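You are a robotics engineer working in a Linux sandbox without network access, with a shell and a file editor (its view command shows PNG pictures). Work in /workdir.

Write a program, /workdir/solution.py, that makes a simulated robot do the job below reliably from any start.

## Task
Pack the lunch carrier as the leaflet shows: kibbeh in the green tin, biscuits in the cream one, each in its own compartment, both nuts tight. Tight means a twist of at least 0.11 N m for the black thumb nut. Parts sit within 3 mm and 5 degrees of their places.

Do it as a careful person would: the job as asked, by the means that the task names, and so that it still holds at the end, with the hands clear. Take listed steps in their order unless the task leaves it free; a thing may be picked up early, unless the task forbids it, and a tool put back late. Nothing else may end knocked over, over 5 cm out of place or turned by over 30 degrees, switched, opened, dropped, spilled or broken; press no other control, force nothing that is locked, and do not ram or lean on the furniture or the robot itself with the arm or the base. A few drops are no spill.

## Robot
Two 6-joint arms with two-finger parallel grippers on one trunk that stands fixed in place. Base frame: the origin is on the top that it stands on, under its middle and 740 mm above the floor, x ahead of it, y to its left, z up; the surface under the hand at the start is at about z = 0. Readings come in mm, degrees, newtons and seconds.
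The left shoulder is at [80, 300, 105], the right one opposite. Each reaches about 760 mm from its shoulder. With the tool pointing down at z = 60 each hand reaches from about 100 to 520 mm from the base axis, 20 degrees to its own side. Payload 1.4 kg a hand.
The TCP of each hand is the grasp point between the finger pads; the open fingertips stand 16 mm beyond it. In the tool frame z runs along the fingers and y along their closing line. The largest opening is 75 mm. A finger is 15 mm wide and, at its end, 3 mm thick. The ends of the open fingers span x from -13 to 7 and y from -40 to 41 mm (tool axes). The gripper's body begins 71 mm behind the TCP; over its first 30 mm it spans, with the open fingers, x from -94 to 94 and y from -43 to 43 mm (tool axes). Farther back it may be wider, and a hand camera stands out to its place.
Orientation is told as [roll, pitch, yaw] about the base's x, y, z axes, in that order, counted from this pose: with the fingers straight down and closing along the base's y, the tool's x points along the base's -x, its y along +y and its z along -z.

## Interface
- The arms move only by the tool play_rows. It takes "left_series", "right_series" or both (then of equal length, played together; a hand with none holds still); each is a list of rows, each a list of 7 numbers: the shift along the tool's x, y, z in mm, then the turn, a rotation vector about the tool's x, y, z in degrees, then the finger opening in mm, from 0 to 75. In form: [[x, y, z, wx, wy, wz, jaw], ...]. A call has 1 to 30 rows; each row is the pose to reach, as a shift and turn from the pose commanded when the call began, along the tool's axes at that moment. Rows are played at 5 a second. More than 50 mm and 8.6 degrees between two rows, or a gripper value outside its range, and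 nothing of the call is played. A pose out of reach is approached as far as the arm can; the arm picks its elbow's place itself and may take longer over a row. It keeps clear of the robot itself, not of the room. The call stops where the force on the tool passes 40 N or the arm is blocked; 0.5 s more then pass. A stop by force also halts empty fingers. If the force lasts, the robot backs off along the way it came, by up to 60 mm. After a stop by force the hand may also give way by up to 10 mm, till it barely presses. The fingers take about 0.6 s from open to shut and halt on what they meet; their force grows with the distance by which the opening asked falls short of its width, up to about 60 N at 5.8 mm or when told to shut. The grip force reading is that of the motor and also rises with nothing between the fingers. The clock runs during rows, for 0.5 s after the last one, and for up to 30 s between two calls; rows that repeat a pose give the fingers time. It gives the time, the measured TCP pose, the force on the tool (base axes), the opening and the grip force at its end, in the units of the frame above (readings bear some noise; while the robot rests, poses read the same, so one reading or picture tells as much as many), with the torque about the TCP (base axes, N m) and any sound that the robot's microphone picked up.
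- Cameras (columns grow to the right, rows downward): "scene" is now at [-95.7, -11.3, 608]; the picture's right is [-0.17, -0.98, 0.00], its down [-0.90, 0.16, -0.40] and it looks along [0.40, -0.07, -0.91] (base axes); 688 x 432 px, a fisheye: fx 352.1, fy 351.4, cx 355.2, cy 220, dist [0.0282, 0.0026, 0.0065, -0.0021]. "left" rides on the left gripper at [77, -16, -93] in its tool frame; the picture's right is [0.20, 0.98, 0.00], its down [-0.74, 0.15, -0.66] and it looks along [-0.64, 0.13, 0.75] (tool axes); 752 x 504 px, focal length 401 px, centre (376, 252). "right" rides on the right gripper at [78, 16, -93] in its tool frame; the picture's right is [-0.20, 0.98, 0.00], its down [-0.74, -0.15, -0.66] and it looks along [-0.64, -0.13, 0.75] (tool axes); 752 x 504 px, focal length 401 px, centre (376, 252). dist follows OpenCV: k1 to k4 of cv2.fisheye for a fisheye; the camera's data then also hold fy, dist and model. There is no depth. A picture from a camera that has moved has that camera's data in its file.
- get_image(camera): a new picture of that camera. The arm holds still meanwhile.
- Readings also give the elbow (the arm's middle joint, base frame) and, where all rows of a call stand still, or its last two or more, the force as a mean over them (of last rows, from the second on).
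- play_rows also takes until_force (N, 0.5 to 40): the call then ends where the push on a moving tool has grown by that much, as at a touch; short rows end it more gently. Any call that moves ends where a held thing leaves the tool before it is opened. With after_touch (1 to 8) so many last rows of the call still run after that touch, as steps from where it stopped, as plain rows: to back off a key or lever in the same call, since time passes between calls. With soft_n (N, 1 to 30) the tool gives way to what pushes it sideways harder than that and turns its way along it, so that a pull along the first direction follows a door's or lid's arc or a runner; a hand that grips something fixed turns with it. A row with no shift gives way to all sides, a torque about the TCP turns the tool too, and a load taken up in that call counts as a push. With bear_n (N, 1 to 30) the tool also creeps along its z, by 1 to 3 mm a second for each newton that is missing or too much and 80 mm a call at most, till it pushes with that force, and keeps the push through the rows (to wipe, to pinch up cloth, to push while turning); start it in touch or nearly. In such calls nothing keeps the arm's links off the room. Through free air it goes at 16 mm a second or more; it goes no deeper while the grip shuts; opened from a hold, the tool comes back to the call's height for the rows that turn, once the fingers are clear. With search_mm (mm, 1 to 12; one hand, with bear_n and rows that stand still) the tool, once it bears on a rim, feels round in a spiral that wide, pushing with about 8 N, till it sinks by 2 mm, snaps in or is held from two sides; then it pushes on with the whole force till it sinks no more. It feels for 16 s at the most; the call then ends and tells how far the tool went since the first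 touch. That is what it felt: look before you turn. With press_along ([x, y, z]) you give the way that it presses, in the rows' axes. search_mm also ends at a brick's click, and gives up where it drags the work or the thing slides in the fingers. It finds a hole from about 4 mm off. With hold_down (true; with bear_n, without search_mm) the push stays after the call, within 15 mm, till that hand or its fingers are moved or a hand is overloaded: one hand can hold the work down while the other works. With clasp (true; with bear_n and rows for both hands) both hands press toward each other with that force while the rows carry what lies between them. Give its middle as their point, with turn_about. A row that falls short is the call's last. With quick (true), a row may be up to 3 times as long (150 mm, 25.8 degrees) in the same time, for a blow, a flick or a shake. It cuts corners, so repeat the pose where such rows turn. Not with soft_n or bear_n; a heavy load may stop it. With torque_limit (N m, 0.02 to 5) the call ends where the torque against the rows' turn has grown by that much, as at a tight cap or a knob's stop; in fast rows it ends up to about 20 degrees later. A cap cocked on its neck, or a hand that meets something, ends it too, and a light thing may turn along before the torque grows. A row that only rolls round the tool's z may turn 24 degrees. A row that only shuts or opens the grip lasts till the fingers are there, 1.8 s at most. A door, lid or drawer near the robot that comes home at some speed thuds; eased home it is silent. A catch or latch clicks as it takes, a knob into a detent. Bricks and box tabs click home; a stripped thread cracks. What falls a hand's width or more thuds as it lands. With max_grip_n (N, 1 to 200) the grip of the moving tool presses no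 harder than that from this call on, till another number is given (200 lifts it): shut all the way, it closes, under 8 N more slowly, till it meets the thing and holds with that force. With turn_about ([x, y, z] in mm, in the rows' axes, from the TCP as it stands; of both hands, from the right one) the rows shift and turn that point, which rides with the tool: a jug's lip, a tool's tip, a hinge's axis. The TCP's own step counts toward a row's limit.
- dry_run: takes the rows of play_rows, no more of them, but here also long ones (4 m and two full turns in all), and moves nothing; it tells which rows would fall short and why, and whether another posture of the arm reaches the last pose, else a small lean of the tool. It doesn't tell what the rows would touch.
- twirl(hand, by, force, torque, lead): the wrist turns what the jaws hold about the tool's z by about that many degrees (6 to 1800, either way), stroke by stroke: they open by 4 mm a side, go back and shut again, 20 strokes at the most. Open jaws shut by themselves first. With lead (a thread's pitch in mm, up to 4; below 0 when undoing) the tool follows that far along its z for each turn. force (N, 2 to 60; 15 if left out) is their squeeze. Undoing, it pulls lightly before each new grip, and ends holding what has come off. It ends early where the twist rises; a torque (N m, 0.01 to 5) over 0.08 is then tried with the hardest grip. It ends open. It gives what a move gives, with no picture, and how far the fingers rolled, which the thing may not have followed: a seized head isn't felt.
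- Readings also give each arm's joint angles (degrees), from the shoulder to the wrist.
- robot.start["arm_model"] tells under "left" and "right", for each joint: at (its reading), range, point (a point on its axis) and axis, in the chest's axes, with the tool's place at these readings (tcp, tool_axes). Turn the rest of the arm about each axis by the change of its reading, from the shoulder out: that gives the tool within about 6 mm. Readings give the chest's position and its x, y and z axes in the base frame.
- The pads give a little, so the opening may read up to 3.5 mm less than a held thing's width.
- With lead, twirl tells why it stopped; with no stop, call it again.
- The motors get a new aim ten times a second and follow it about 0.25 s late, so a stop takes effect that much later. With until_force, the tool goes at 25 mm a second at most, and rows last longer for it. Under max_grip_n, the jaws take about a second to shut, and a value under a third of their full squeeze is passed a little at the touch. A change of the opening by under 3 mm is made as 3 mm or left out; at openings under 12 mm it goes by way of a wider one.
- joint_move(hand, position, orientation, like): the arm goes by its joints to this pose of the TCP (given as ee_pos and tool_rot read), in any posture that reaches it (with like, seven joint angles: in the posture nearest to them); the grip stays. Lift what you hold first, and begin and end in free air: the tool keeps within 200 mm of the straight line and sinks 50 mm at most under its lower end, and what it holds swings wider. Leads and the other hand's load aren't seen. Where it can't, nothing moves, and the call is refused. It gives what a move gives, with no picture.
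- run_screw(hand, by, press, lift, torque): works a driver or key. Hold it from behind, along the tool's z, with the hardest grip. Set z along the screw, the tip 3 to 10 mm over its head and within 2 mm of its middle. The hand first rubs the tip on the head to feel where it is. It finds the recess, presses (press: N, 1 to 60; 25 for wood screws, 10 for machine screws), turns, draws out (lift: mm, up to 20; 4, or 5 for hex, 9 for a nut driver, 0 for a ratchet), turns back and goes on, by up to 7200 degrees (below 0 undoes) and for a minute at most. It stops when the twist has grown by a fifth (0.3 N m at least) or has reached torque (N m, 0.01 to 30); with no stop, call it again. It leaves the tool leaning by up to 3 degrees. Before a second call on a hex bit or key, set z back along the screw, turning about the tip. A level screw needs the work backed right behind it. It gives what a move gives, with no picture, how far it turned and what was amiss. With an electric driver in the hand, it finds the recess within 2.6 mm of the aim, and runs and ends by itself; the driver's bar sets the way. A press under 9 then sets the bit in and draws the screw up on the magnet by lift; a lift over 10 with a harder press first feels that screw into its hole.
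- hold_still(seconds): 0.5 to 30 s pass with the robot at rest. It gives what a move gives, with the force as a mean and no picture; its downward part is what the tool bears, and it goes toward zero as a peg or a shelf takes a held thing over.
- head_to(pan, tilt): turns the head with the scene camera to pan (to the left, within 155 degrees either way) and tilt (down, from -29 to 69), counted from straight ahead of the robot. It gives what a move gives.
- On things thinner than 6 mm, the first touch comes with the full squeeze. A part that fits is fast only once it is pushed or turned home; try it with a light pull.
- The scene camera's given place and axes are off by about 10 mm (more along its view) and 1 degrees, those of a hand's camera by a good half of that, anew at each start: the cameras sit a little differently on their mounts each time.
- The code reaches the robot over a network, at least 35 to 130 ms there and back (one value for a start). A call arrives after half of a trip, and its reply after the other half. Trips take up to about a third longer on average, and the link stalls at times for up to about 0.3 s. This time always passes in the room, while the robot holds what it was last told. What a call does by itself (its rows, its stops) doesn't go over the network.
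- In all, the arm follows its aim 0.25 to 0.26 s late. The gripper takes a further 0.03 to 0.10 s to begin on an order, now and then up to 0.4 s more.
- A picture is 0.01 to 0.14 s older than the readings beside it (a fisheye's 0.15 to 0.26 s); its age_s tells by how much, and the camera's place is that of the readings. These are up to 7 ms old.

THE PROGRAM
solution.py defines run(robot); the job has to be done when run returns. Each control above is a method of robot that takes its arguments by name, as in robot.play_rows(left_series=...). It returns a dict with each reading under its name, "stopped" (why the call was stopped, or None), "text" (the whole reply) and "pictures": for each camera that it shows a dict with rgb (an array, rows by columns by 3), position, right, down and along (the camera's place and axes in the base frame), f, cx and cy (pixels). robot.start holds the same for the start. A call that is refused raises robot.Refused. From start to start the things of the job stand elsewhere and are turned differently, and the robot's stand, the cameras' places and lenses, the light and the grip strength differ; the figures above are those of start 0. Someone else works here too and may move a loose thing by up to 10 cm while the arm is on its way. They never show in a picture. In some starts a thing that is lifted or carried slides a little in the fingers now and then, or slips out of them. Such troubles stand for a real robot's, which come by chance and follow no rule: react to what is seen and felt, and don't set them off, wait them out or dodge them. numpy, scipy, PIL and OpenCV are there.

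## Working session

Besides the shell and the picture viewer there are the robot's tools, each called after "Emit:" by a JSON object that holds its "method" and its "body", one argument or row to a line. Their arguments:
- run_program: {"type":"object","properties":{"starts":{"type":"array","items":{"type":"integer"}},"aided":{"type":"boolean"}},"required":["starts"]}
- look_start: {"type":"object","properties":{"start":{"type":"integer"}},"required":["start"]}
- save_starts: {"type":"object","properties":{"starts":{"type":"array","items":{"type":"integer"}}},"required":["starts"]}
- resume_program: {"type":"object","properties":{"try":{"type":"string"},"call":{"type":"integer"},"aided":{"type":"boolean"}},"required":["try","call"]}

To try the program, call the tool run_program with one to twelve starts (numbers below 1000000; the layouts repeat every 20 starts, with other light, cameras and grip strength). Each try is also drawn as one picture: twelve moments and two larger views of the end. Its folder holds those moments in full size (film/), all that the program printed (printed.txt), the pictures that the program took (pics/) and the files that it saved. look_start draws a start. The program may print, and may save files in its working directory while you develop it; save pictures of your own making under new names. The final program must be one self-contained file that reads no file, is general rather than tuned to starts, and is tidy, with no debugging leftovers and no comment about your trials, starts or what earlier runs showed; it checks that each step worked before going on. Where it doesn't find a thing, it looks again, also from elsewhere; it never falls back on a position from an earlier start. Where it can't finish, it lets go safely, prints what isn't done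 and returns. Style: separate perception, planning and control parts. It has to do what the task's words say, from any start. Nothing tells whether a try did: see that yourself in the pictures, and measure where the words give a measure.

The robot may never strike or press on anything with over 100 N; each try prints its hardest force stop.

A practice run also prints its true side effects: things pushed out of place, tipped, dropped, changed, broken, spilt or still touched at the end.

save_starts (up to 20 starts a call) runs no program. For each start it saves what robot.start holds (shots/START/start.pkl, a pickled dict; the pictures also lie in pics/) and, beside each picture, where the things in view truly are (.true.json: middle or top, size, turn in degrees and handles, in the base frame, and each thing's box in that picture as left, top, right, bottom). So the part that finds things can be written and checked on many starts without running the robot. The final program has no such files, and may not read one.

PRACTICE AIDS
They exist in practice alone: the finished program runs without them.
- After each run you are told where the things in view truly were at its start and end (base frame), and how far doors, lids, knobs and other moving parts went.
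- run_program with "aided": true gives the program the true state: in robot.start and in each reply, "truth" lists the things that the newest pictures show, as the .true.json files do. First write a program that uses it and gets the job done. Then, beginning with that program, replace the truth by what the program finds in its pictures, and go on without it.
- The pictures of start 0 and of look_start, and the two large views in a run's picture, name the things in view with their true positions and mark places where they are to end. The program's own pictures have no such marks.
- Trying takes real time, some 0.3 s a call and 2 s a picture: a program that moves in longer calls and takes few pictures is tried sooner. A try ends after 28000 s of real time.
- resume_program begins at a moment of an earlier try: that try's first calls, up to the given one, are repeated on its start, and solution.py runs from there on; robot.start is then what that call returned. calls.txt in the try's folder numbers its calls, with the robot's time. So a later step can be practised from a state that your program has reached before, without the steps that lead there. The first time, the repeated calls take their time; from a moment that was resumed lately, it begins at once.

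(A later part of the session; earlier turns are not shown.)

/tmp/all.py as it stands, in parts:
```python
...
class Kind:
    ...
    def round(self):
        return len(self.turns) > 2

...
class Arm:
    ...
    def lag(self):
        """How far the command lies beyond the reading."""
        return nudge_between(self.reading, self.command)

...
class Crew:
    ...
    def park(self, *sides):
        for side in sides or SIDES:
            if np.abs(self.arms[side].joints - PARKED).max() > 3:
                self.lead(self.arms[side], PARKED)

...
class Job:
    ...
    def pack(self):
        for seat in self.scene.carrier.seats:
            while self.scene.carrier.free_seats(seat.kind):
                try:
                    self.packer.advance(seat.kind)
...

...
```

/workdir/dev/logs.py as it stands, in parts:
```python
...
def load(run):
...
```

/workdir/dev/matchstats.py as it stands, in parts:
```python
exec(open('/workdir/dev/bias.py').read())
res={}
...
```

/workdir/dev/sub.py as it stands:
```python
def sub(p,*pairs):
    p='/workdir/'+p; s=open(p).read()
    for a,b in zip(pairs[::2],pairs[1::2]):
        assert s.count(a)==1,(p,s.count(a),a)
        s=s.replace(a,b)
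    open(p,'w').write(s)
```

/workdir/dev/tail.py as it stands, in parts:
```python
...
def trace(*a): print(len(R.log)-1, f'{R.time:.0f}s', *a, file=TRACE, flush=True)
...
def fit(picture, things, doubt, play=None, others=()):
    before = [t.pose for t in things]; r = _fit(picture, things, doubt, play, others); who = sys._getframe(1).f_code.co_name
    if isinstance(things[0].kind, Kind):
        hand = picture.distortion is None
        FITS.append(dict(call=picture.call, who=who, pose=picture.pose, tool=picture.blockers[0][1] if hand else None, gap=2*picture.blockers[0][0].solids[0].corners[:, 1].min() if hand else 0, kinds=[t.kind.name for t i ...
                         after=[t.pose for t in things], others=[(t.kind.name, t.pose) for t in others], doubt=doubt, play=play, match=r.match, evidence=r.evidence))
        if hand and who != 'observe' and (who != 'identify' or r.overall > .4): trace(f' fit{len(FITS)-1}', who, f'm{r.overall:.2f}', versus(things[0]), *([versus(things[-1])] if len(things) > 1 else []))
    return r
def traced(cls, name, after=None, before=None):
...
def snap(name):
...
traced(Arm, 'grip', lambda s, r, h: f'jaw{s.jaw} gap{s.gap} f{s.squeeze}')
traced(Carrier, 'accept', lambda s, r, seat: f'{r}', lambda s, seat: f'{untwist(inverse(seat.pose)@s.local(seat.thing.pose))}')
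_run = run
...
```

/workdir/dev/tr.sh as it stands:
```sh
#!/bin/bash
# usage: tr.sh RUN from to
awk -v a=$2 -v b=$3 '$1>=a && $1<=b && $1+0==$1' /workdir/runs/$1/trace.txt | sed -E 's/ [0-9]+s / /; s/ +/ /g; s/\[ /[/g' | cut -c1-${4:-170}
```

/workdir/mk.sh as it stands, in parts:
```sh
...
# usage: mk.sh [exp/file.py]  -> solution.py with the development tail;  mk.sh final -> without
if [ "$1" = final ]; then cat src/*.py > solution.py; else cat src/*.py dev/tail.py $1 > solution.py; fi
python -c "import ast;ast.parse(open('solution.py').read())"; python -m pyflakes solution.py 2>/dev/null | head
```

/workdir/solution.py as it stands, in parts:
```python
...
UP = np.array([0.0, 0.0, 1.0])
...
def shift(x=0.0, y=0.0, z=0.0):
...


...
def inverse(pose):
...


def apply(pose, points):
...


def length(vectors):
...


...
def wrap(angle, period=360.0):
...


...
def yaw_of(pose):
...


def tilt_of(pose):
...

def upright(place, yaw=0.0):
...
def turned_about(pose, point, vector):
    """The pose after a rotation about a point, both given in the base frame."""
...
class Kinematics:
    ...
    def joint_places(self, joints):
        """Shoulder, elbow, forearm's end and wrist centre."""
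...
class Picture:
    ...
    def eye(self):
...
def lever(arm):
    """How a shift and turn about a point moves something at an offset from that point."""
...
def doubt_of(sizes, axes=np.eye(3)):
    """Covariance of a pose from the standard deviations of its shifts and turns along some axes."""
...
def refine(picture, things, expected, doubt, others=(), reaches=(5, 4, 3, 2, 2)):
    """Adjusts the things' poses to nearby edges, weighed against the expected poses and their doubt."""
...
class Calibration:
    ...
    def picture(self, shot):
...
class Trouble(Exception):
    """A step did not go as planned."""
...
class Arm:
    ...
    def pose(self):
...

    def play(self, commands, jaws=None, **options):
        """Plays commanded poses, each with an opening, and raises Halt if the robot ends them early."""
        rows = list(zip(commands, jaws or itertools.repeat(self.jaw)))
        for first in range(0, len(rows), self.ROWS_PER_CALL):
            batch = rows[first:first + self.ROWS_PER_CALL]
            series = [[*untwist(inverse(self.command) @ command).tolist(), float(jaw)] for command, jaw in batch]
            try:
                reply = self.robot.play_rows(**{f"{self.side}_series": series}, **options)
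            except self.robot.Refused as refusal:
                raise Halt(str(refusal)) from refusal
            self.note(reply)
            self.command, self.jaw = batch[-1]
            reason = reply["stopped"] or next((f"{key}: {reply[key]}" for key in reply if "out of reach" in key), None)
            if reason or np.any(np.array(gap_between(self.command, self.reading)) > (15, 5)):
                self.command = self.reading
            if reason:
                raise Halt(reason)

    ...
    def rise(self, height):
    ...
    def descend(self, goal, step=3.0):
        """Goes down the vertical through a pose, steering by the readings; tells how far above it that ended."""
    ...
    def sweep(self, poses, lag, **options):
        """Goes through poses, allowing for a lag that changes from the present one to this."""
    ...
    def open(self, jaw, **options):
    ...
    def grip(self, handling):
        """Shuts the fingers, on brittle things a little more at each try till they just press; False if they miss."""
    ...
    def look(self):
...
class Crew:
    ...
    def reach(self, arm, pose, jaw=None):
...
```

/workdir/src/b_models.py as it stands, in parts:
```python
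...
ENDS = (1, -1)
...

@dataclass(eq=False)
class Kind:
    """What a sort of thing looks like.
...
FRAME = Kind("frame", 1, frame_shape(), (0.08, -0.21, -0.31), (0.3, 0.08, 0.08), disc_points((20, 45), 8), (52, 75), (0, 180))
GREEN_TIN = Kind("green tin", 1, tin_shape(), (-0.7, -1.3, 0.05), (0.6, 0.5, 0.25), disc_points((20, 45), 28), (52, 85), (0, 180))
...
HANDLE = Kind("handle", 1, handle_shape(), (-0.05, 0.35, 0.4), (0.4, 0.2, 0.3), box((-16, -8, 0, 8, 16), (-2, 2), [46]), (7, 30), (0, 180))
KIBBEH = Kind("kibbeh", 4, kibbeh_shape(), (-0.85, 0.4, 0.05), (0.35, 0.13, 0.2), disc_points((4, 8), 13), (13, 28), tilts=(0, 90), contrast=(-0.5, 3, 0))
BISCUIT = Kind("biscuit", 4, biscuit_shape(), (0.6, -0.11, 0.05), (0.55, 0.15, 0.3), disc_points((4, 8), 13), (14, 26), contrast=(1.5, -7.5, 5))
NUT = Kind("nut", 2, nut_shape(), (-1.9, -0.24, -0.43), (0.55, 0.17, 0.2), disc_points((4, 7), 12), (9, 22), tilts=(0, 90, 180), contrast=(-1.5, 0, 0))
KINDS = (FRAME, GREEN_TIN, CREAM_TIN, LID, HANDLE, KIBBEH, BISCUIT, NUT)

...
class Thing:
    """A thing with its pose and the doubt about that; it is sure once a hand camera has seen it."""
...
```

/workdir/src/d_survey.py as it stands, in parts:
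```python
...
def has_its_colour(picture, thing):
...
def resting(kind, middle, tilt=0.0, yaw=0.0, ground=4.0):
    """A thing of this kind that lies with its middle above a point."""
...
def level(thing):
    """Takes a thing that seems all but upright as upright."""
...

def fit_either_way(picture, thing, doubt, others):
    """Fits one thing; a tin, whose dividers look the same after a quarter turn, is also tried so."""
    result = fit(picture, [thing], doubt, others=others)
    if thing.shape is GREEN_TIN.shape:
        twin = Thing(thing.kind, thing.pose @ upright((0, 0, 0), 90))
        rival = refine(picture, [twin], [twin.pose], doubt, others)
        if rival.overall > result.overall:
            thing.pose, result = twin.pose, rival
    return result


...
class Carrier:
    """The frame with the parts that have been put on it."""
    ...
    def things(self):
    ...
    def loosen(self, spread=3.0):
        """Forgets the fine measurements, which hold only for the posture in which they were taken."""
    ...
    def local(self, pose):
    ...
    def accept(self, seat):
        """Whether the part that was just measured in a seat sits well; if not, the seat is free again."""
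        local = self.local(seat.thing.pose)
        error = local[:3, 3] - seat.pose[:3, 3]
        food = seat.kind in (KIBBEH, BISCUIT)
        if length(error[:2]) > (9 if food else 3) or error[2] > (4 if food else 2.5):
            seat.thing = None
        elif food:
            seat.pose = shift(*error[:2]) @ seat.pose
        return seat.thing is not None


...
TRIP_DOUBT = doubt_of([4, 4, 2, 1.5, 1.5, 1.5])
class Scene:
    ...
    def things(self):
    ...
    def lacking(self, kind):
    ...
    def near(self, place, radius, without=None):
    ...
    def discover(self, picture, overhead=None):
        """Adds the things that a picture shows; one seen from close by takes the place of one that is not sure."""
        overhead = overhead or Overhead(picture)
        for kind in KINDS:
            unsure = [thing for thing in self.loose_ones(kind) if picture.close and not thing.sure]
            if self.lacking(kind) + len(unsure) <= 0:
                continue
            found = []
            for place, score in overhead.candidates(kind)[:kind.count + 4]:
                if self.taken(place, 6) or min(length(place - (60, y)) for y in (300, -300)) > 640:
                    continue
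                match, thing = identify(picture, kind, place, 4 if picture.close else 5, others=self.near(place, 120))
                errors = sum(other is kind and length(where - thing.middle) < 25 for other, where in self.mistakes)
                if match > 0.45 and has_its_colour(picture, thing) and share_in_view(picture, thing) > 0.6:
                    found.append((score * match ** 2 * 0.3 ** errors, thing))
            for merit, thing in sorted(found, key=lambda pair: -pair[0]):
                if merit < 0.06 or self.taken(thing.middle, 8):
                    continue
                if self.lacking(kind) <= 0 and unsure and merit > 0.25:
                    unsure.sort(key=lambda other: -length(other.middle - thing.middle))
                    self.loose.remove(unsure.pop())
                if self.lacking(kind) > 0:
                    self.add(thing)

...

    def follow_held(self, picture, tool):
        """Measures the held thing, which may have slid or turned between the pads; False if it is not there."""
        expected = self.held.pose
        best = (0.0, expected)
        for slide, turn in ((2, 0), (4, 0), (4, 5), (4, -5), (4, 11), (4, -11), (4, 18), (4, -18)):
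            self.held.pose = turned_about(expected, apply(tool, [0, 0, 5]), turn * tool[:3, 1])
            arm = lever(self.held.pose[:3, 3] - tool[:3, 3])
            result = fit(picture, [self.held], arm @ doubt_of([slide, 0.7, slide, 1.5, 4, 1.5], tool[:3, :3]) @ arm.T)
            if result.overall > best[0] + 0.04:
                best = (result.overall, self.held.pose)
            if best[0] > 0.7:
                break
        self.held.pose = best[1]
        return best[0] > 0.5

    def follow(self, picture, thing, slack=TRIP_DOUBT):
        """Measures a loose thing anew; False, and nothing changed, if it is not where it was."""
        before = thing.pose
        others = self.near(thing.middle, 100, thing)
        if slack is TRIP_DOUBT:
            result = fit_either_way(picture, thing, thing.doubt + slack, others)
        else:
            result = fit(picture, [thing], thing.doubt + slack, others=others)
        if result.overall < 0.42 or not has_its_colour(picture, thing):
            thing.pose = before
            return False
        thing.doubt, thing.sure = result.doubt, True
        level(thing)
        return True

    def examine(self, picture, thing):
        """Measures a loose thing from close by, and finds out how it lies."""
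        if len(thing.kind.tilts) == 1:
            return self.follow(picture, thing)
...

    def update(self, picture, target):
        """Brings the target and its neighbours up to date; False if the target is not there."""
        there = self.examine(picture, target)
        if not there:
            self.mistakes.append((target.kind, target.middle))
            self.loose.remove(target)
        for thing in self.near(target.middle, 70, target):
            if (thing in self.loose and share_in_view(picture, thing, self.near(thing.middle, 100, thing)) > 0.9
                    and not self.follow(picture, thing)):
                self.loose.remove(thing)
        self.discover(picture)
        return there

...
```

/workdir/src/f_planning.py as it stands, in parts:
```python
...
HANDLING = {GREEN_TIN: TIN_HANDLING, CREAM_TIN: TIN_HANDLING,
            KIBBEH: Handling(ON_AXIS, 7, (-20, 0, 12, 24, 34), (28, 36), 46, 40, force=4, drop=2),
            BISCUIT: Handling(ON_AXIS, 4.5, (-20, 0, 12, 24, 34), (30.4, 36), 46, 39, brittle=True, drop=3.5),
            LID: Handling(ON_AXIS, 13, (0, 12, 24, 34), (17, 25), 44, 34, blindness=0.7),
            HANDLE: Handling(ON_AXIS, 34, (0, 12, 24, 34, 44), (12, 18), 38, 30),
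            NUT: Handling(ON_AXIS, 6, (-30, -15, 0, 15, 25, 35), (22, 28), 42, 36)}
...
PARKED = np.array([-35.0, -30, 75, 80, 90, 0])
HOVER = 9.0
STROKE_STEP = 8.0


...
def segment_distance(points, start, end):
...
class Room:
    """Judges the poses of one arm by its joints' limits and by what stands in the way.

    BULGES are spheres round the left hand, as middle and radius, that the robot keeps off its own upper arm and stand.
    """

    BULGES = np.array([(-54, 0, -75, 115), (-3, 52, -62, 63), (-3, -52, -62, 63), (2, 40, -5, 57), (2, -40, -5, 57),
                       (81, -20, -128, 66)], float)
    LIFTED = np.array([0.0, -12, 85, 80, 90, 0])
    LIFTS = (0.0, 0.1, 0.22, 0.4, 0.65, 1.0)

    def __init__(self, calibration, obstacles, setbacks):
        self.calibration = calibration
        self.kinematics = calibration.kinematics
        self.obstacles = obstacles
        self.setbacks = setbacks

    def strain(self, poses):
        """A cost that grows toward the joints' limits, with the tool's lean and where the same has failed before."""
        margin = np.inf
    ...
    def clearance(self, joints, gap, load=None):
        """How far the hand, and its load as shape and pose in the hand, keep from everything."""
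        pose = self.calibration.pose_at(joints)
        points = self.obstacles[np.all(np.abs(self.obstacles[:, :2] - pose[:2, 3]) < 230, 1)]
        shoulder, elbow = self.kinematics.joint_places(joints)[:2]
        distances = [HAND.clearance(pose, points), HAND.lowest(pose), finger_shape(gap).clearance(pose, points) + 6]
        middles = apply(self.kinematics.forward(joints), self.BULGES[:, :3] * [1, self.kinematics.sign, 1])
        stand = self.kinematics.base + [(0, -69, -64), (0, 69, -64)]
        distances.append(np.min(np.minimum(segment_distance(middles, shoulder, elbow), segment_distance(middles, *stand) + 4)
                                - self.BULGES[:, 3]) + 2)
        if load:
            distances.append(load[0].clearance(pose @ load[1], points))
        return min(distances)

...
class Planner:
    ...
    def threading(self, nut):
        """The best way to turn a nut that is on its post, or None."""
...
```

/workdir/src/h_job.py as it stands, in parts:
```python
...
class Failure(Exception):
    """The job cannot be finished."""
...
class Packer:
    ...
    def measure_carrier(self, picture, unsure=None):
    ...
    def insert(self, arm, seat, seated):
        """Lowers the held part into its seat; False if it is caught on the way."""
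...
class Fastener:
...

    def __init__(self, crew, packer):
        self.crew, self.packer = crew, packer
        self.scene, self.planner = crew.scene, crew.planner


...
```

```bash
cd /workdir; cat > /tmp/ed.py <<'E'
import sys; sys.path.insert(0,'/workdir/dev')
from sub import sub
s=open('/workdir/src/d_survey.py').read()
a=s.index('def fit_either_way'); b=s.index('@dataclass(eq=False)\nclass Seat')
s=s[:a]+'''def fit_swung(picture, thing, doubt, pivot, axis, angles, others=()):
    """Fits a thing from starts that are swung by each of some angles, till one fits very well; keeps the best."""
    start, found = thing.pose, []
    for angle in angles:
        thing.pose = turned_about(start, pivot, angle * axis)
        result = fit(picture, [thing], doubt, others=others)
        found.append((result.overall - 0.01 * np.sqrt(abs(angle)), result, thing.pose))
        if result.overall > 0.76 or (abs(angle) > 10 and max(option[0] for option in found) > 0.5):
            break
    _, result, thing.pose = max(found, key=lambda option: option[0])
    return result


def fit_loose(picture, thing, doubt, others):
    """Fits one thing, minding that a handle is hard to place end-on and that a tin's dividers form a cross."""
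    angles = (0, 2, -2, 4, -4) if thing.kind is HANDLE and picture.close else (0,)
    result = fit_swung(picture, thing, doubt, thing.middle, thing.pose[:3, 1], angles, others)
    if thing.shape is GREEN_TIN.shape and not thing.sure:
        twin = Thing(thing.kind, thing.pose @ upright((0, 0, 0), 90))
        rival = refine(picture, [twin], [twin.pose], doubt, others)
        if rival.overall > result.overall:
            thing.pose, result = twin.pose, rival
    return result


def identify(picture, kind, middle, spread, tilts=(0,), ground=4.0, others=()):
    """The match and the best fit of a kind, among the ways in which it may lie; spread is its place's covariance."""
    found = []
    for tilt in tilts:
        thing = resting(kind, middle, tilt, ground=ground)
        doubt = doubt_of([0, 0, 0, 2, 2, 72.0 if tilt == 90 else 1.0 if kind.round else 36.0])
        doubt[:3, :3] = spread
        result = fit_loose(picture, thing, doubt, others)
        thing.doubt = result.doubt
        found.append((result.overall - 0.06 * (tilt > 0) if result.evidence[0] > 3 else 0.0, thing))
    return max(found, key=lambda pair: pair[0])


'''+s[b:]
a=s.index('    def follow_held'); b=s.index('    def update(')
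s=s[:a]+'''    def follow_held(self, picture, tool):
        """Measures the held thing, which may have slid or swung between the pads; False if it is not there."""
        held = self.held
        angles = (0,) if held.kind in FOOD else (0, 2, -2, 4, -4, 7, -7, *np.outer(np.arange(12, 90, 8), ENDS).ravel())
        arm = lever(held.pose[:3, 3] - tool[:3, 3])
        doubt = arm @ doubt_of([3, 0.7, 3, 1.5, 0.3 if held.kind in FOOD else 3, 1.5], tool[:3, :3]) @ arm.T
        return fit_swung(picture, held, doubt, apply(tool, [0, 0, 5]), tool[:3, 1], angles).overall > 0.3

    def follow(self, picture, thing, slack=TRIP_DOUBT):
        """Measures a loose thing anew; False, and nothing changed, if it is not where it was."""
        before = thing.pose
        result = fit_loose(picture, thing, thing.doubt + slack, self.near(thing.middle, 100, thing))
        if result.overall < 0.48 or not has_its_colour(picture, thing):
            thing.pose = before
            return False
        thing.doubt, thing.sure = result.doubt, True
        level(thing)
        return True

    def examine(self, picture, thing):
        """Measures a loose thing from close by, and finds out how it lies."""
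        if not thing.kind.small:
            return self.follow(picture, thing)
        ground = thing.bottom if thing.bottom > 18 else np.clip(thing.bottom, 2, 6)
        match, found = identify(picture, thing.kind, thing.middle, np.diag([6, 6, 4]) ** 2, thing.kind.tilts, ground,
                                self.near(thing.middle, 100, thing))
        if match < 0.48 or not has_its_colour(picture, found):
            return False
        thing.pose, thing.doubt, thing.sure = found.pose, found.doubt, True
        level(thing)
        return True

'''+s[b:]
open('/workdir/src/d_survey.py','w').write(s)
sub('src/d_survey.py',
'''                match, thing = identify(picture, kind, place, 4 if picture.close else 5, others=self.near(place, 120))
''','''                ray = np.append(place, 16) - picture.eye
                spread = np.diag([4.5, 4.5, 1.5]) ** 2 + 16 * np.outer(ray, ray) / ray[2] ** 2
                match, thing = identify(picture, kind, place, spread, others=self.near(place, 120))
''',
'''                if self.lacking(kind) <= 0 and unsure and merit > 0.25:''','''                if self.lacking(kind) <= 0 and unsure and merit > 0.25 and length(thing.middle - picture.eye) < 250:''',
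'''        food = seat.kind in (KIBBEH, BISCUIT)
''','''        food = seat.kind in FOOD
''')
sub('src/b_models.py','''KINDS = (''','''FOOD = (KIBBEH, BISCUIT)
KINDS = (''')
sub('src/f_planning.py',
'''        stand = self.kinematics.base + [(0, -69, -64), (0, 69, -64)]
        distances.append(np.min(np.minimum(segment_distance(middles, shoulder, elbow), segment_distance(middles, *stand) + 4)
                                - self.BULGES[:, 3]) + 2)
''','''        distances += [np.min(segment_distance(middles, *link) - self.BULGES[:, 3]) + 3 for link in [(shoulder, elbow), *self.links]]
''',
'''        self.setbacks = setbacks
''','''        self.setbacks = setbacks
        self.links = [np.array([(60, y - 69, 41), (60, y + 69, 41)]) for y in (300, -300)]
        self.links.append(self.kinematics.joint_places(PARKED)[:2] * [1, -1, 1])
''','keeps off its own upper arm and stand.','keeps off its upper arms and stands.',
'''    def play(self''' if 0 else '''STROKE_STEP = 8.0
''','''STROKE_STEP = 8.0
''')
sub('src/h_job.py','''    def __init__(self, crew, packer):
        self.crew, self.packer = crew, packer
        self.scene, self.planner = crew.scene, crew.planner
''','''    PITCH = 1.0
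    SNUG, TIGHT = 0.07, 0.15

    def __init__(self, crew, packer):
        self.crew, self.packer = crew, packer
        self.scene, self.planner = crew.scene, crew.planner
        self.arm = self.seat = self.threading = self.home = self.lags = None

    def tool_at(self, place, yaw):
        return upright(place, yaw) @ self.threading.grasp

    def measure(self):
        """Finds the nut anew, and tells how far it stands above the handle's eye."""
        self.packer.measure_carrier(self.arm.look())
        handle = next(thing for thing in self.scene.carrier.things if thing.kind is HANDLE)
        self.seat.pose = shift(*self.seat.pose[:2, 3], self.scene.carrier.local(self.seat.thing.pose)[2, 3])
        return (inverse(handle.pose) @ self.seat.thing.pose)[2, 3] - 6

    def approach(self, seat):
        """Brings the open fingers round a nut, and learns how the arm lags at both ends of a stroke."""
        self.scene.carrier.loosen()
        self.seat, self.threading = seat, self.planner.threading(seat.thing)
        if self.threading is None:
            raise Failure("neither arm can turn one of the nuts")
        arm = self.arm = self.crew.arms[self.threading.side]
        yaws = self.threading.yaws
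        self.crew.reach(arm, shift(z=26) @ self.tool_at(seat.thing.pose[:3, 3], yaws[0]), HANDLING[NUT].release + 2)
        self.measure()
        arm.descend(shift(z=10) @ self.tool_at(seat.thing.pose[:3, 3], yaws[0]))
        self.measure()
        self.home = seat.thing.pose[:3, 3].copy()
        if arm.descend(self.tool_at(self.home, yaws[0])) > 3:
            raise Trouble("the fingers do not get round the nut")
        self.lags = []
        for way in (yaws[1:], yaws[-2::-1]):
            arm.sweep([self.tool_at(self.home, yaw) for yaw in way], arm.lag)
            self.lags.append(arm.lag)

    def stroke(self, yaws, torque):
        """Turns the nut through some yaws and lets go; True if its twist reached the torque on the way."""
        arm, start = self.arm, self.seat.thing.pose[:3, 3]
        if not arm.grip(HANDLING[NUT]):
            raise Trouble("the fingers missed the nut")
        share = (yaws[0] - yaws[-1]) / np.ptp(self.threading.yaws)
        end = start + share * (self.home - start) * [1, 1, 0] - UP * self.PITCH * (yaws[0] - yaws[-1]) / 360
        poses = [self.tool_at(place, yaw) for place, yaw in zip(np.linspace(start, end, len(yaws)), yaws)]
        reached = False
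        try:
            arm.sweep(poses[1:], self.lags[0], torque_limit=torque)
        except Halt as halt:
            if "torque" not in str(halt) and "twist" not in str(halt):
                raise
            reached = True
        arm.open(HANDLING[NUT].release)
        return reached

    def swing_back(self):
        """Brings the open fingers back to where a stroke begins."""
        arm, first = self.arm, self.threading.yaws[0]
        nut = arm.pose @ inverse(self.threading.grasp)
        angle = wrap(first - yaw_of(nut))
        shares = np.linspace(0, 1, int(abs(angle) / STROKE_STEP) + 3)[1:]
        end = np.append(self.home[:2], self.seat.thing.pose[2, 3])
        arm.sweep([self.tool_at(nut[:3, 3] + share * (end - nut[:3, 3]), first - (1 - share) * angle) for share in shares],
                  self.lags[1])
        self.lags[1] = arm.lag

    def run_down(self, leave):
        """Turns the nut till it stands so far above its seat, or bears on it."""
        for _ in range(100):
            if self.measure() < leave:
                return
            snug = self.stroke(self.threading.yaws, self.SNUG)
            self.swing_back()
            if snug and self.measure() < 1.5:
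                return
        raise Trouble("a nut does not run down its post")

    def withdraw(self):
        self.arm.rise(26)
''')
sub('dev/tail.py',"TN = {","import base64\nTN = {",
"traced(Carrier, 'accept'","""traced(Fastener, 'measure', lambda s, r: f'h{r:.2f} off{(inverse(s.seat.thing.pose)@s.arm.pose@inverse(s.threading.grasp))[:3,3]} ' + ' '.join(f"{x['name'][:5]}{x['centre']}y{x['yaw']}" for n in ('nut', 'frame') for x in R.things(n) if n != 'nut' or length(x['centre']-s.seat.thing.middle) < 20))
traced(Fastener, 'stroke', lambda s, r, yaws, torque: f"{r} {torque} M{R.log[-2]['out'][s.arm.side+'_moment']} F{R.log[-2]['out'][s.arm.side+'_force']}")
traced(Fastener, 'approach', lambda s, r, seat: f'{s.arm.side} lean{180-tilt_of(s.threading.grasp):.0f} x{len(s.threading.yaws)} lags {s.lags[0]} {s.lags[1]}', lambda s, seat: snap('fasten'))
def restore(job, text):
    S = pickle.loads(base64.b64decode(text)); KN = {k.name: k for k in KINDS}; sc = job.scene
    sc.clutter = S['clutter']; sc.loose = [Thing(KN[k], T, d) for k, T, d in S['loose']]; sc.held = S['held'] and Thing(KN[S['held'][0]], S['held'][1]); sc.carrier = Carrier(Thing(FRAME, S['frame']))
    for seat, (T, full) in zip(sc.carrier.seats, S['seats']): seat.pose = T; seat.thing = Thing(seat.kind, T) if full else None
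    sc.carrier.loosen(); job.lookout.head_error = S['head']
    for s, a in job.crew.arms.items():
        x = S['arms'][s]; a.calibration.errors = x['errors']; a.calibration.mount = x['mount']; a.command = x['command']; a.jaw = x['jaw']; a.hold = x['hold']
traced(Carrier, 'accept'""",
"if hand and who != 'observe' and (who != 'identify' or r.overall > .4)","if who == 'fit_swung': FITS[-1]['who'] = who = sys._getframe(2).f_code.co_name; who = FITS[-1]['who'] = sys._getframe(3).f_code.co_name if who == 'fit_loose' else who\n        if hand and who != 'observe' and (who != 'identify' or r.overall > .45)")
E
python /tmp/ed.py; cat > dev/mkresume.py <<'E'
# usage: mkresume.py RUN [call] exp.py : builds solution.py with SNAP embedded; lists snapshots without a call
import sys,pickle,base64,os,numpy as np
F,S=pickle.load(open(f'/workdir/runs/{sys.argv[1]}/fits.pkl','rb'))
if len(sys.argv)<3: print([(k,v['name']) for k,v in S.items()]); sys.exit()
s=S[int(sys.argv[2])]; s['clutter']=s['clutter'].astype(np.float32)
open('/tmp/res.py','w').write(f"\nSNAP = {base64.b64encode(pickle.dumps(s))!r}\n"+open(sys.argv[3]).read()); os.system('cd /workdir; ./mk.sh /tmp/res.py')
E
python dev/mkresume.py 033_start5; python dev/mkresume.py 033_start8; sed -n '1,3p;930,934p' runs/033_start5/calls.txt | cut -c1-150; grep -h -o "stopped[^']*torque[^']*" runs/023_start0/printed.txt runs/02[12]*/printed.txt | head -3
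```

```text
[(56, 'green tin'), (135, 'kibbeh'), (185, 'kibbeh'), (236, 'kibbeh'), (239, 'kibbeh'), (258, 'kibbeh'), (263, 'kibbeh'), (312, 'kibbeh'), (386, 'cream tin'), (452, 'biscuit'), (511, 'biscuit'), (579, 'biscuit'), (615, 'biscuit'), (631, 'biscuit'), (667, 'biscuit'), (729, 'lid'), (777, 'handle'), (838, 'nut'), (893, 'nut')]
[(56, 'green tin'), (134, 'kibbeh'), (191, 'kibbeh'), (249, 'kibbeh'), (307, 'kibbeh'), (359, 'cream tin'), (422, 'biscuit'), (478, 'biscuit'), (544, 'biscuit'), (588, 'biscuit'), (654, 'biscuit'), (688, 'biscuit'), (699, 'biscuit'), (705, 'biscuit'), (721, 'biscuit'), (761, 'biscuit'), (773, 'biscuit'), (803, 'lid'), (839, 'handle'), (910, 'nut'), (980, 'nut')]
1 3.4 s play_rows
2 6.8 s play_rows
3 8.0 s head_to
930 1057.2 s play_rows
931 1057.9 s play_rows
932 1059.0 s hold_still
933 1059.0 s get_image
934 1059.9 s play_rows
```

```bash
cd /workdir; cat > exp/f1.py <<'E'
def experiment(R):
    job = Job(R); restore(job, SNAP); job.pack(); f = job.fastener; A, B = job.scene.carrier.seats[-2:]
    f.approach(A); f.run_down(1.5); f.withdraw()
    for seat in (B, A, B):
        f.approach(seat); f.run_down(-9); arm = f.arm; snap('snug'); f.measure(); arm.grip(HANDLING[NUT]); y0 = f.threading.yaws[0]; p = seat.thing.pose[:3, 3].copy(); fy = None
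        for k in range(1, 25):
            arm.sweep([f.tool_at(p, y0-4*k)], f.lags[0]); o = R.log[-1]['out']; R.get_image(camera='scene'); n = min(R.things('nut'), key=lambda x: length(x['centre']-p)); Fr = R.things('frame')[0]
            trace('STEP', 4*k, o[arm.side+'_moment'], o[arm.side+'_force'], 'lag', round(arm.lag[5]-f.lags[0][5], 1), n['centre'], n['yaw'], Fr['centre'][:2], Fr['yaw'], o.get('heard'))
            fy = Fr['yaw'] if fy is None else fy
            if abs(wrap(Fr['yaw']-fy)) > 5: break
        arm.open(36); f.swing_back(); f.measure(); f.withdraw()
    job.crew.park()
E
python dev/mkresume.py 033_start5 893 exp/f1.py
```

```text
(no output)
```

Emit:
{"method": "resume_program", "body": {
  "try": "033_start5",
  "call": 893,
  "aided": true
}}

```text
start 5: the program ran to its end; ended at 1580 s after 383 calls; force stops 0; side effects: none; picture: runs/034_start5/film.png
truly, at the start (base frame, mm): lunch carrier frame middle [294.0, 97.0, 56.0], turned -101.0 degrees; enamel tin middle [267.0, 412.0, 28.0], turned -75.0 degrees; enamel tin middle [510.0, 401.0, 28.0], turned 14.0 degrees; kibbeh ball middle [160.0, -45.0, 13.0], turned -146.0 degrees; maamoul biscuit middle [237.0, -123.0, 21.0], turned -90.0 degrees; kibbeh ball middle [307.0, -58.0, 21.0], turned -90.0 degrees; maamoul biscuit middle [307.0, -123.0, 21.0], turned -90.0 degrees; kibbeh ball middle [365.0, -73.0, 21.0], turned -37.0 degrees; maamoul biscuit middle [411.0, 62.0, 13.0], turned 160.0 degrees; kibbeh ball middle [467.0, 143.0, 13.0], turned -38.0 degrees; maamoul biscuit middle [473.0, 73.0, 13.0], turned 113.0 degrees; carrier lid middle [483.0, -242.0, 22.0], turned -9.0 degrees; carrying handle middle [315.0, -233.0, 35.0], turned -90.0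 degrees; black thumb nut middle [212.0, -177.0, 18.0], turned -42.0 degrees; black thumb nut middle [198.0, -252.0, 18.0], turned 129.0 degrees; tin board middle [350.0, 350.0, 4.0], turned -90.0 degrees
truly, at the end (base frame, mm): lunch carrier frame middle [298.0, 99.0, 56.0], turned -105.0 degrees; enamel tin middle [299.0, 99.0, 28.0], turned -106.0 degrees; enamel tin middle [299.0, 99.0, 68.0], turned -105.0 degrees; carrier lid middle [298.0, 100.0, 96.0], turned 18.0 degrees; carrying handle middle [298.0, 99.0, 120.0], turned -105.0 degrees; black thumb nut middle [278.0, 24.0, 107.0], turned -140.0 degrees; black thumb nut middle [319.0, 174.0, 109.0], turned 62.0 degrees; pastry board middle [345.0, -178.0, 4.0], turned -90.0 degrees; lunch carrier leaflet middle [615.0, 90.0, 133.0], turned -90.0 degrees; tin board middle [350.0, 350.0, 4.0], turned -90.0 degrees; napkin middle [335.0, -438.0, 17.0], its own corners [[328.0, -406.0, 1.0], [415.0, -434.0, 1.0], [340.0, -363.0, 27.0], [216.0, -385.0, 2.0]], 25% lying open

  File "solution.py", line 2086, in measure
    self.packer.measure_carrier(self.arm.look())
    ~~~~~~~~~~~~~~~~~~~~~~~~~~~^^^^^^^^^^^^^^^^^
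  File "solution.py", line 1967, in measure_carrier
    raise Trouble("the carrier is not where it was")
<run_path>.Trouble: the carrier is not where it was
```

```bash
cd /workdir; dev/tr.sh 034_start5 60 400 165 | grep -v " fit" | sed -E 's/black//; s/lunch//; s/\.0([],])/\1/g' | awk 'NR<16 || NR>58'; dev/tr.sh 034_start5 360 400 150 | grep " fit"
```

```text
66 descend left -0.8 err[0.4 0.2 -0.8 -0. -0.2 0. ]
74 descend left 6.0 err[0.6 -0.3 6. -0.3 -0.4 0.1]
81 descend left -0.1 err[0. 0.7 -0.1 -0.2 -0.1 0.2]
89 descend left 6.3 err[1.4 -0.9 6.3 -0.2 -0.5 -0.1]
96 descend left -0.1 err[-0.2 -0.4 -0.1 -0.2 -0.1 0.2]
105 descend left -0.9 err[0.1 -0.4 -0.9 0. -0.1 -0. ]
109 accept [0.1 -2.1 -1.5 -0.1 0.5 -0.1]
109 accept True
110 approach fasten
113 measure h6.31 off[-2.7 1.8 26.7] [308, 174, 113]y179.0 [294, 97, 56]y-100.0
119 descend left -0.2 err[0.9 0.5 -0.2 -0.2 -0.2 -0.1]
121 measure h6.37 off[0.4 -0.8 9.7] [308, 174, 113]y179.0 [294, 97, 56]y-100.0
125 descend left 0.3 err[-0.5 0.3 0.3 -0. 0.2 0.1]
127 approach left lean15 x16 lags [-0.4 -1.1 0.6 -0.1 0.1 -0.1] [-0.4 -0.2 1.2 0.3 0. 0.4]
129 measure h6.37 off[0.1 -0.6 -0.8] [308, 174, 113]y179.0 [294, 97, 56]y-100.0
222 descend left -0.1 err[0.6 -0.1 -0.1 0.2 0. -0.2]
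224 approach left lean15 x16 lags [0.8 -0.4 1.3 0.2 -0.2 0. ] [0.5 -0.4 0.9 0. -0.1 0.3]
226 measure h4.22 off[0.3 -0.9 0.1] [283, 22, 113]y7.0 [296, 99, 56]y-100.0
227 grip jaw0 gap24.8 f54.6
229 stroke False 0.07 M[0.18, 0.05, 0.07] F[-2.8, 1.1, 0.9]
232 measure h4.03 off[-0.4 -0.5 -0.3] [283, 22, 113]y-112.0 [295, 99, 56]y-99.0
233 grip jaw0 gap24.8 f55.0
235 stroke False 0.07 M[-0.09, -0.23, 0.07] F[-2.1, 1.7, -0.5]
238 measure h3.78 off[2.6 0.3 1.5] [283, 21, 113]y128.0 [295, 98, 56]y-98.0
239 grip jaw0 gap24.8 f55.4
241 stroke False 0.07 M[-0.05, -0.03, 0.06] F[-2.9, 2.2, 0]
244 measure h3.39 off[1.3 0.5 -0. ] [283, 20, 112]y8.0 [295, 98, 56]y-98.0
245 grip jaw0 gap24.8 f55.0
247 stroke False 0.07 M[-0.08, 0.01, 0.05] F[0.8, -2.6, -0.3]
250 measure h3.09 off[1.8 1. 0.1] [284, 20, 112]y-111.0 [295, 97, 56]y-98.0
251 grip jaw0 gap24.8 f54.7
253 stroke False 0.07 M[0.17, 0.3, 0.07] F[-2.1, 1.3, 0.1]
256 measure h2.67 off[1.9 0.1 0.7] [284, 20, 112]y130.0 [295, 97, 56]y-98.0
257 grip jaw0 gap24.8 f55.5
259 stroke False 0.07 M[-0.09, 0.08, 0.05] F[-1.3, 1.4, 0.4]
262 measure h2.30 off[1.7 1.5 0.1] [284, 20, 111]y10.0 [295, 97, 56]y-98.0
263 grip jaw0 gap24.4 f55.6
265 stroke False 0.07 M[-0.03, 0.08, 0.03] F[-1.4, 1.9, -0.3]
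268 measure h1.96 off[2.2 1.1 0.5] [284, 20, 111]y-109.0 [295, 97, 56]y-98.0
269 grip jaw0 gap24.4 f54.7
271 stroke False 0.07 M[-0.02, 0.28, 0.09] F[-1.7, 3.4, -0.4]
274 measure h1.69 off[3.3 0.2 -0.2] [284, 20, 111]y132.0 [295, 97, 56]y-98.0
275 grip jaw0 gap24.4 f54.7
277 stroke False 0.07 M[-0.18, -0.12, 0.07] F[-3.9, 2.1, 0]
280 measure h1.30 off[3.3 1.8 -0.3] [284, 20, 110]y14.0 [295, 97, 56]y-98.0
281 grip jaw0 gap24.4 f54.4
283 stroke False 0.07 M[0.19, 0.37, 0.03] F[2.3, -3.4, 2.6]
286 measure h0.81 off[1.6 1.5 1.2] [284, 20, 110]y-104.0 [295, 97, 56]y-98.0
287 grip jaw0 gap24.4 f55.2
289 stroke False 0.07 M[0.03, 0.28, 0.05] F[-1.9, 1, 0.4]
292 measure h0.49 off[3.8 0.8 -0.4] [284, 19, 110]y137.0 [295, 97, 56]y-98.0
293 grip jaw0 gap24.1 f55.2
295 stroke False 0.07 M[-0.26, -0.21, 0.04] F[-3.8, 3.2, 0]
298 measure h0.08 off[3.2 0.8 0.7] [284, 19, 109]y18.0 [295, 96, 56]y-98.0
299 grip jaw0 gap24.1 f55.1
301 stroke False 0.07 M[0.19, 0.31, 0.09] F[-2.1, 1.6, -0.2]
304 measure h-0.25 off[3.2 1.8 0.5] [284, 19, 109]y-101.0 [295, 96, 56]y-98.0
305 grip jaw0 gap24.1 f55.2
307 stroke False 0.07 M[0.33, 0.22, 0.05] F[-1.6, -1.4, 2.4]
310 measure h-0.49 off[3.2 0.4 -0. ] [283, 18, 109]y140.0 [294, 96, 56]y-98.0
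311 grip jaw0 gap24.1 f54.8
313 stroke False 0.07 M[0.23, 0.37, 0.04] F[2.9, -4.9, 3.5]
316 measure h-0.88 off[4.2 0.2 0.8] [284, 18, 108]y21.0 [294, 95, 56]y-98.0
317 grip jaw0 gap24.1 f54.6
319 stroke False 0.07 M[-0.24, -0.19, 0.04] F[-3.8, 2.6, -0.5]
322 measure h-0.85 off[4.8 2. -0.7] [284, 18, 108]y-100.0 [294, 95, 56]y-98.0
323 grip jaw0 gap24.1 f54.9
325 stroke False 0.07 M[0.18, 0.07, 0.02] F[-1.9, 0, 0.1]
328 measure h-1.59 off[5. 0.6 0.9] [283, 17, 108]y140.0 [294, 95, 56]y-98.0
329 grip jaw0 gap24.1 f54.3
331 stroke False 0.07 M[0.31, 0.32, 0.05] F[2.8, -4.3, 0.8]
334 measure h-1.91 off[4.4 1. 0.4] [283, 17, 107]y20.0 [294, 94, 56]y-98.0
335 grip jaw0 gap24.1 f55.4
336 !! {'stopped': 'stopped in row 12 (left hand): the torque grew by the amount asked; the commanded pose is now the measured one'}
337 stroke True 0.07 M[-0.13, -0.26, 0.02] F[0.6, -0.5, 0.1]
340 measure h-1.72 off[5.4 0.2 0.9] [283, 17, 107]y-69.0 [294, 94, 56]y-98.0
342 measure h-1.76 off[5.4 0.1 0.9] [283, 17, 107]y-69.0 [294, 94, 56]y-98.0
343 grip jaw0 gap24.1 f54.4
345 STEP 4 [-0.3, -0.13, 0.11] [-2.3, 2.6, 0.1] lag -1.4 [283, 17, 107] -72.0 [294, 94] -98.0 None
347 STEP 8 [0, 0.24, 0.15] [2.5, -1.5, 4.6] lag -1.5 [283, 17, 107] -77.0 [294, 94] -98.0 None
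349 STEP 12 [-0.2, 0.25, 0.21] [2.4, -3.2, 4.1] lag -1.6 [283, 17, 107] -81.0 [294, 94] -98.0 None
351 STEP 16 [-0.2, 0.09, 0.24] [0.9, -1.5, 4.2] lag -1.8 [283, 17, 107] -85.0 [294, 94] -98.0 None
353 STEP 20 [0.05, -0.16, 0.19] [-1.1, -0.3, 1.7] lag -1.8 [283, 17, 107] -89.0 [294, 94] -98.0 None
355 STEP 24 [-0.01, 0.11, 0.16] [1.7, -3.5, 4.8] lag -1.9 [283, 17, 107] -93.0 [294, 94] -98.0 None
357 STEP 28 [-0.21, 0, 0.19] [0.3, -0.1, 0.6] lag -2.1 [283, 17, 107] -97.0 [294, 94] -98.0 None
359 STEP 32 [0.04, -0.22, 0.22] [-2.5, 1.6, -1] lag -2.4 [283, 17, 107] -100.0 [294, 94] -98.0 None
361 STEP 36 [0.01, 0.13, 0.26] [1.3, -3.3, 3.7] lag -2.4 [283, 17, 107] -104.0 [294, 94] -98.0 None
363 STEP 40 [0.16, -0.16, 0.26] [0.4, -3.8, 4.9] lag -2.4 [283, 17, 107] -109.0 [294, 94] -98.0 None
365 STEP 44 [0.11, -0.04, 0.27] [1.1, -3, 3.7] lag -2.3 [283, 17, 107] -113.0 [294, 94] -98.0 None
367 STEP 48 [0.13, -0.15, 0.39] [-3, 0.5, 0] lag -2.7 [282, 17, 107] -116.0 [294, 94] -99.0 None
369 STEP 52 [0.11, -0.36, 0.37] [-2.8, 1, 0.8] lag -3.0 [282, 18, 107] -120.0 [294, 95] -99.0 None
371 STEP 56 [0.04, -0.25, 0.33] [-2.7, -0.4, 0.6] lag -3.0 [281, 19, 107] -124.0 [294, 95] -100.0 None
373 STEP 60 [0.08, -0.35, 0.44] [-4.3, 0.6, 2.4] lag -3.3 [280, 19, 107] -127.0 [295, 96] -101.0 None
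375 STEP 64 [0.17, -0.11, 0.38] [-0.5, -2.5, 5.3] lag -2.9 [280, 20, 107] -131.0 [295, 96] -102.0 None
377 STEP 68 [0.1, -0.08, 0.51] [-1.2, -2.1, 5.8] lag -3.8 [279, 20, 107] -134.0 [295, 96] -102.0 None
379 STEP 72 [-0.08, -0.26, 0.33] [-1.6, -0.8, 5.3] lag -2.8 [278, 23, 107] -139.0 [298, 99] -105.0 None
383 TROUBLE measure Trouble('the carrier is not where it was')
383 Traceback (most recent call last):
383 END real 2602s cpu 18s
383 fit69 measure m0.25 frame err[0.7 -4. 1.3] y7.2 t0.5/0 nut err[9.8 -6. 2. ] t0.5/0
```

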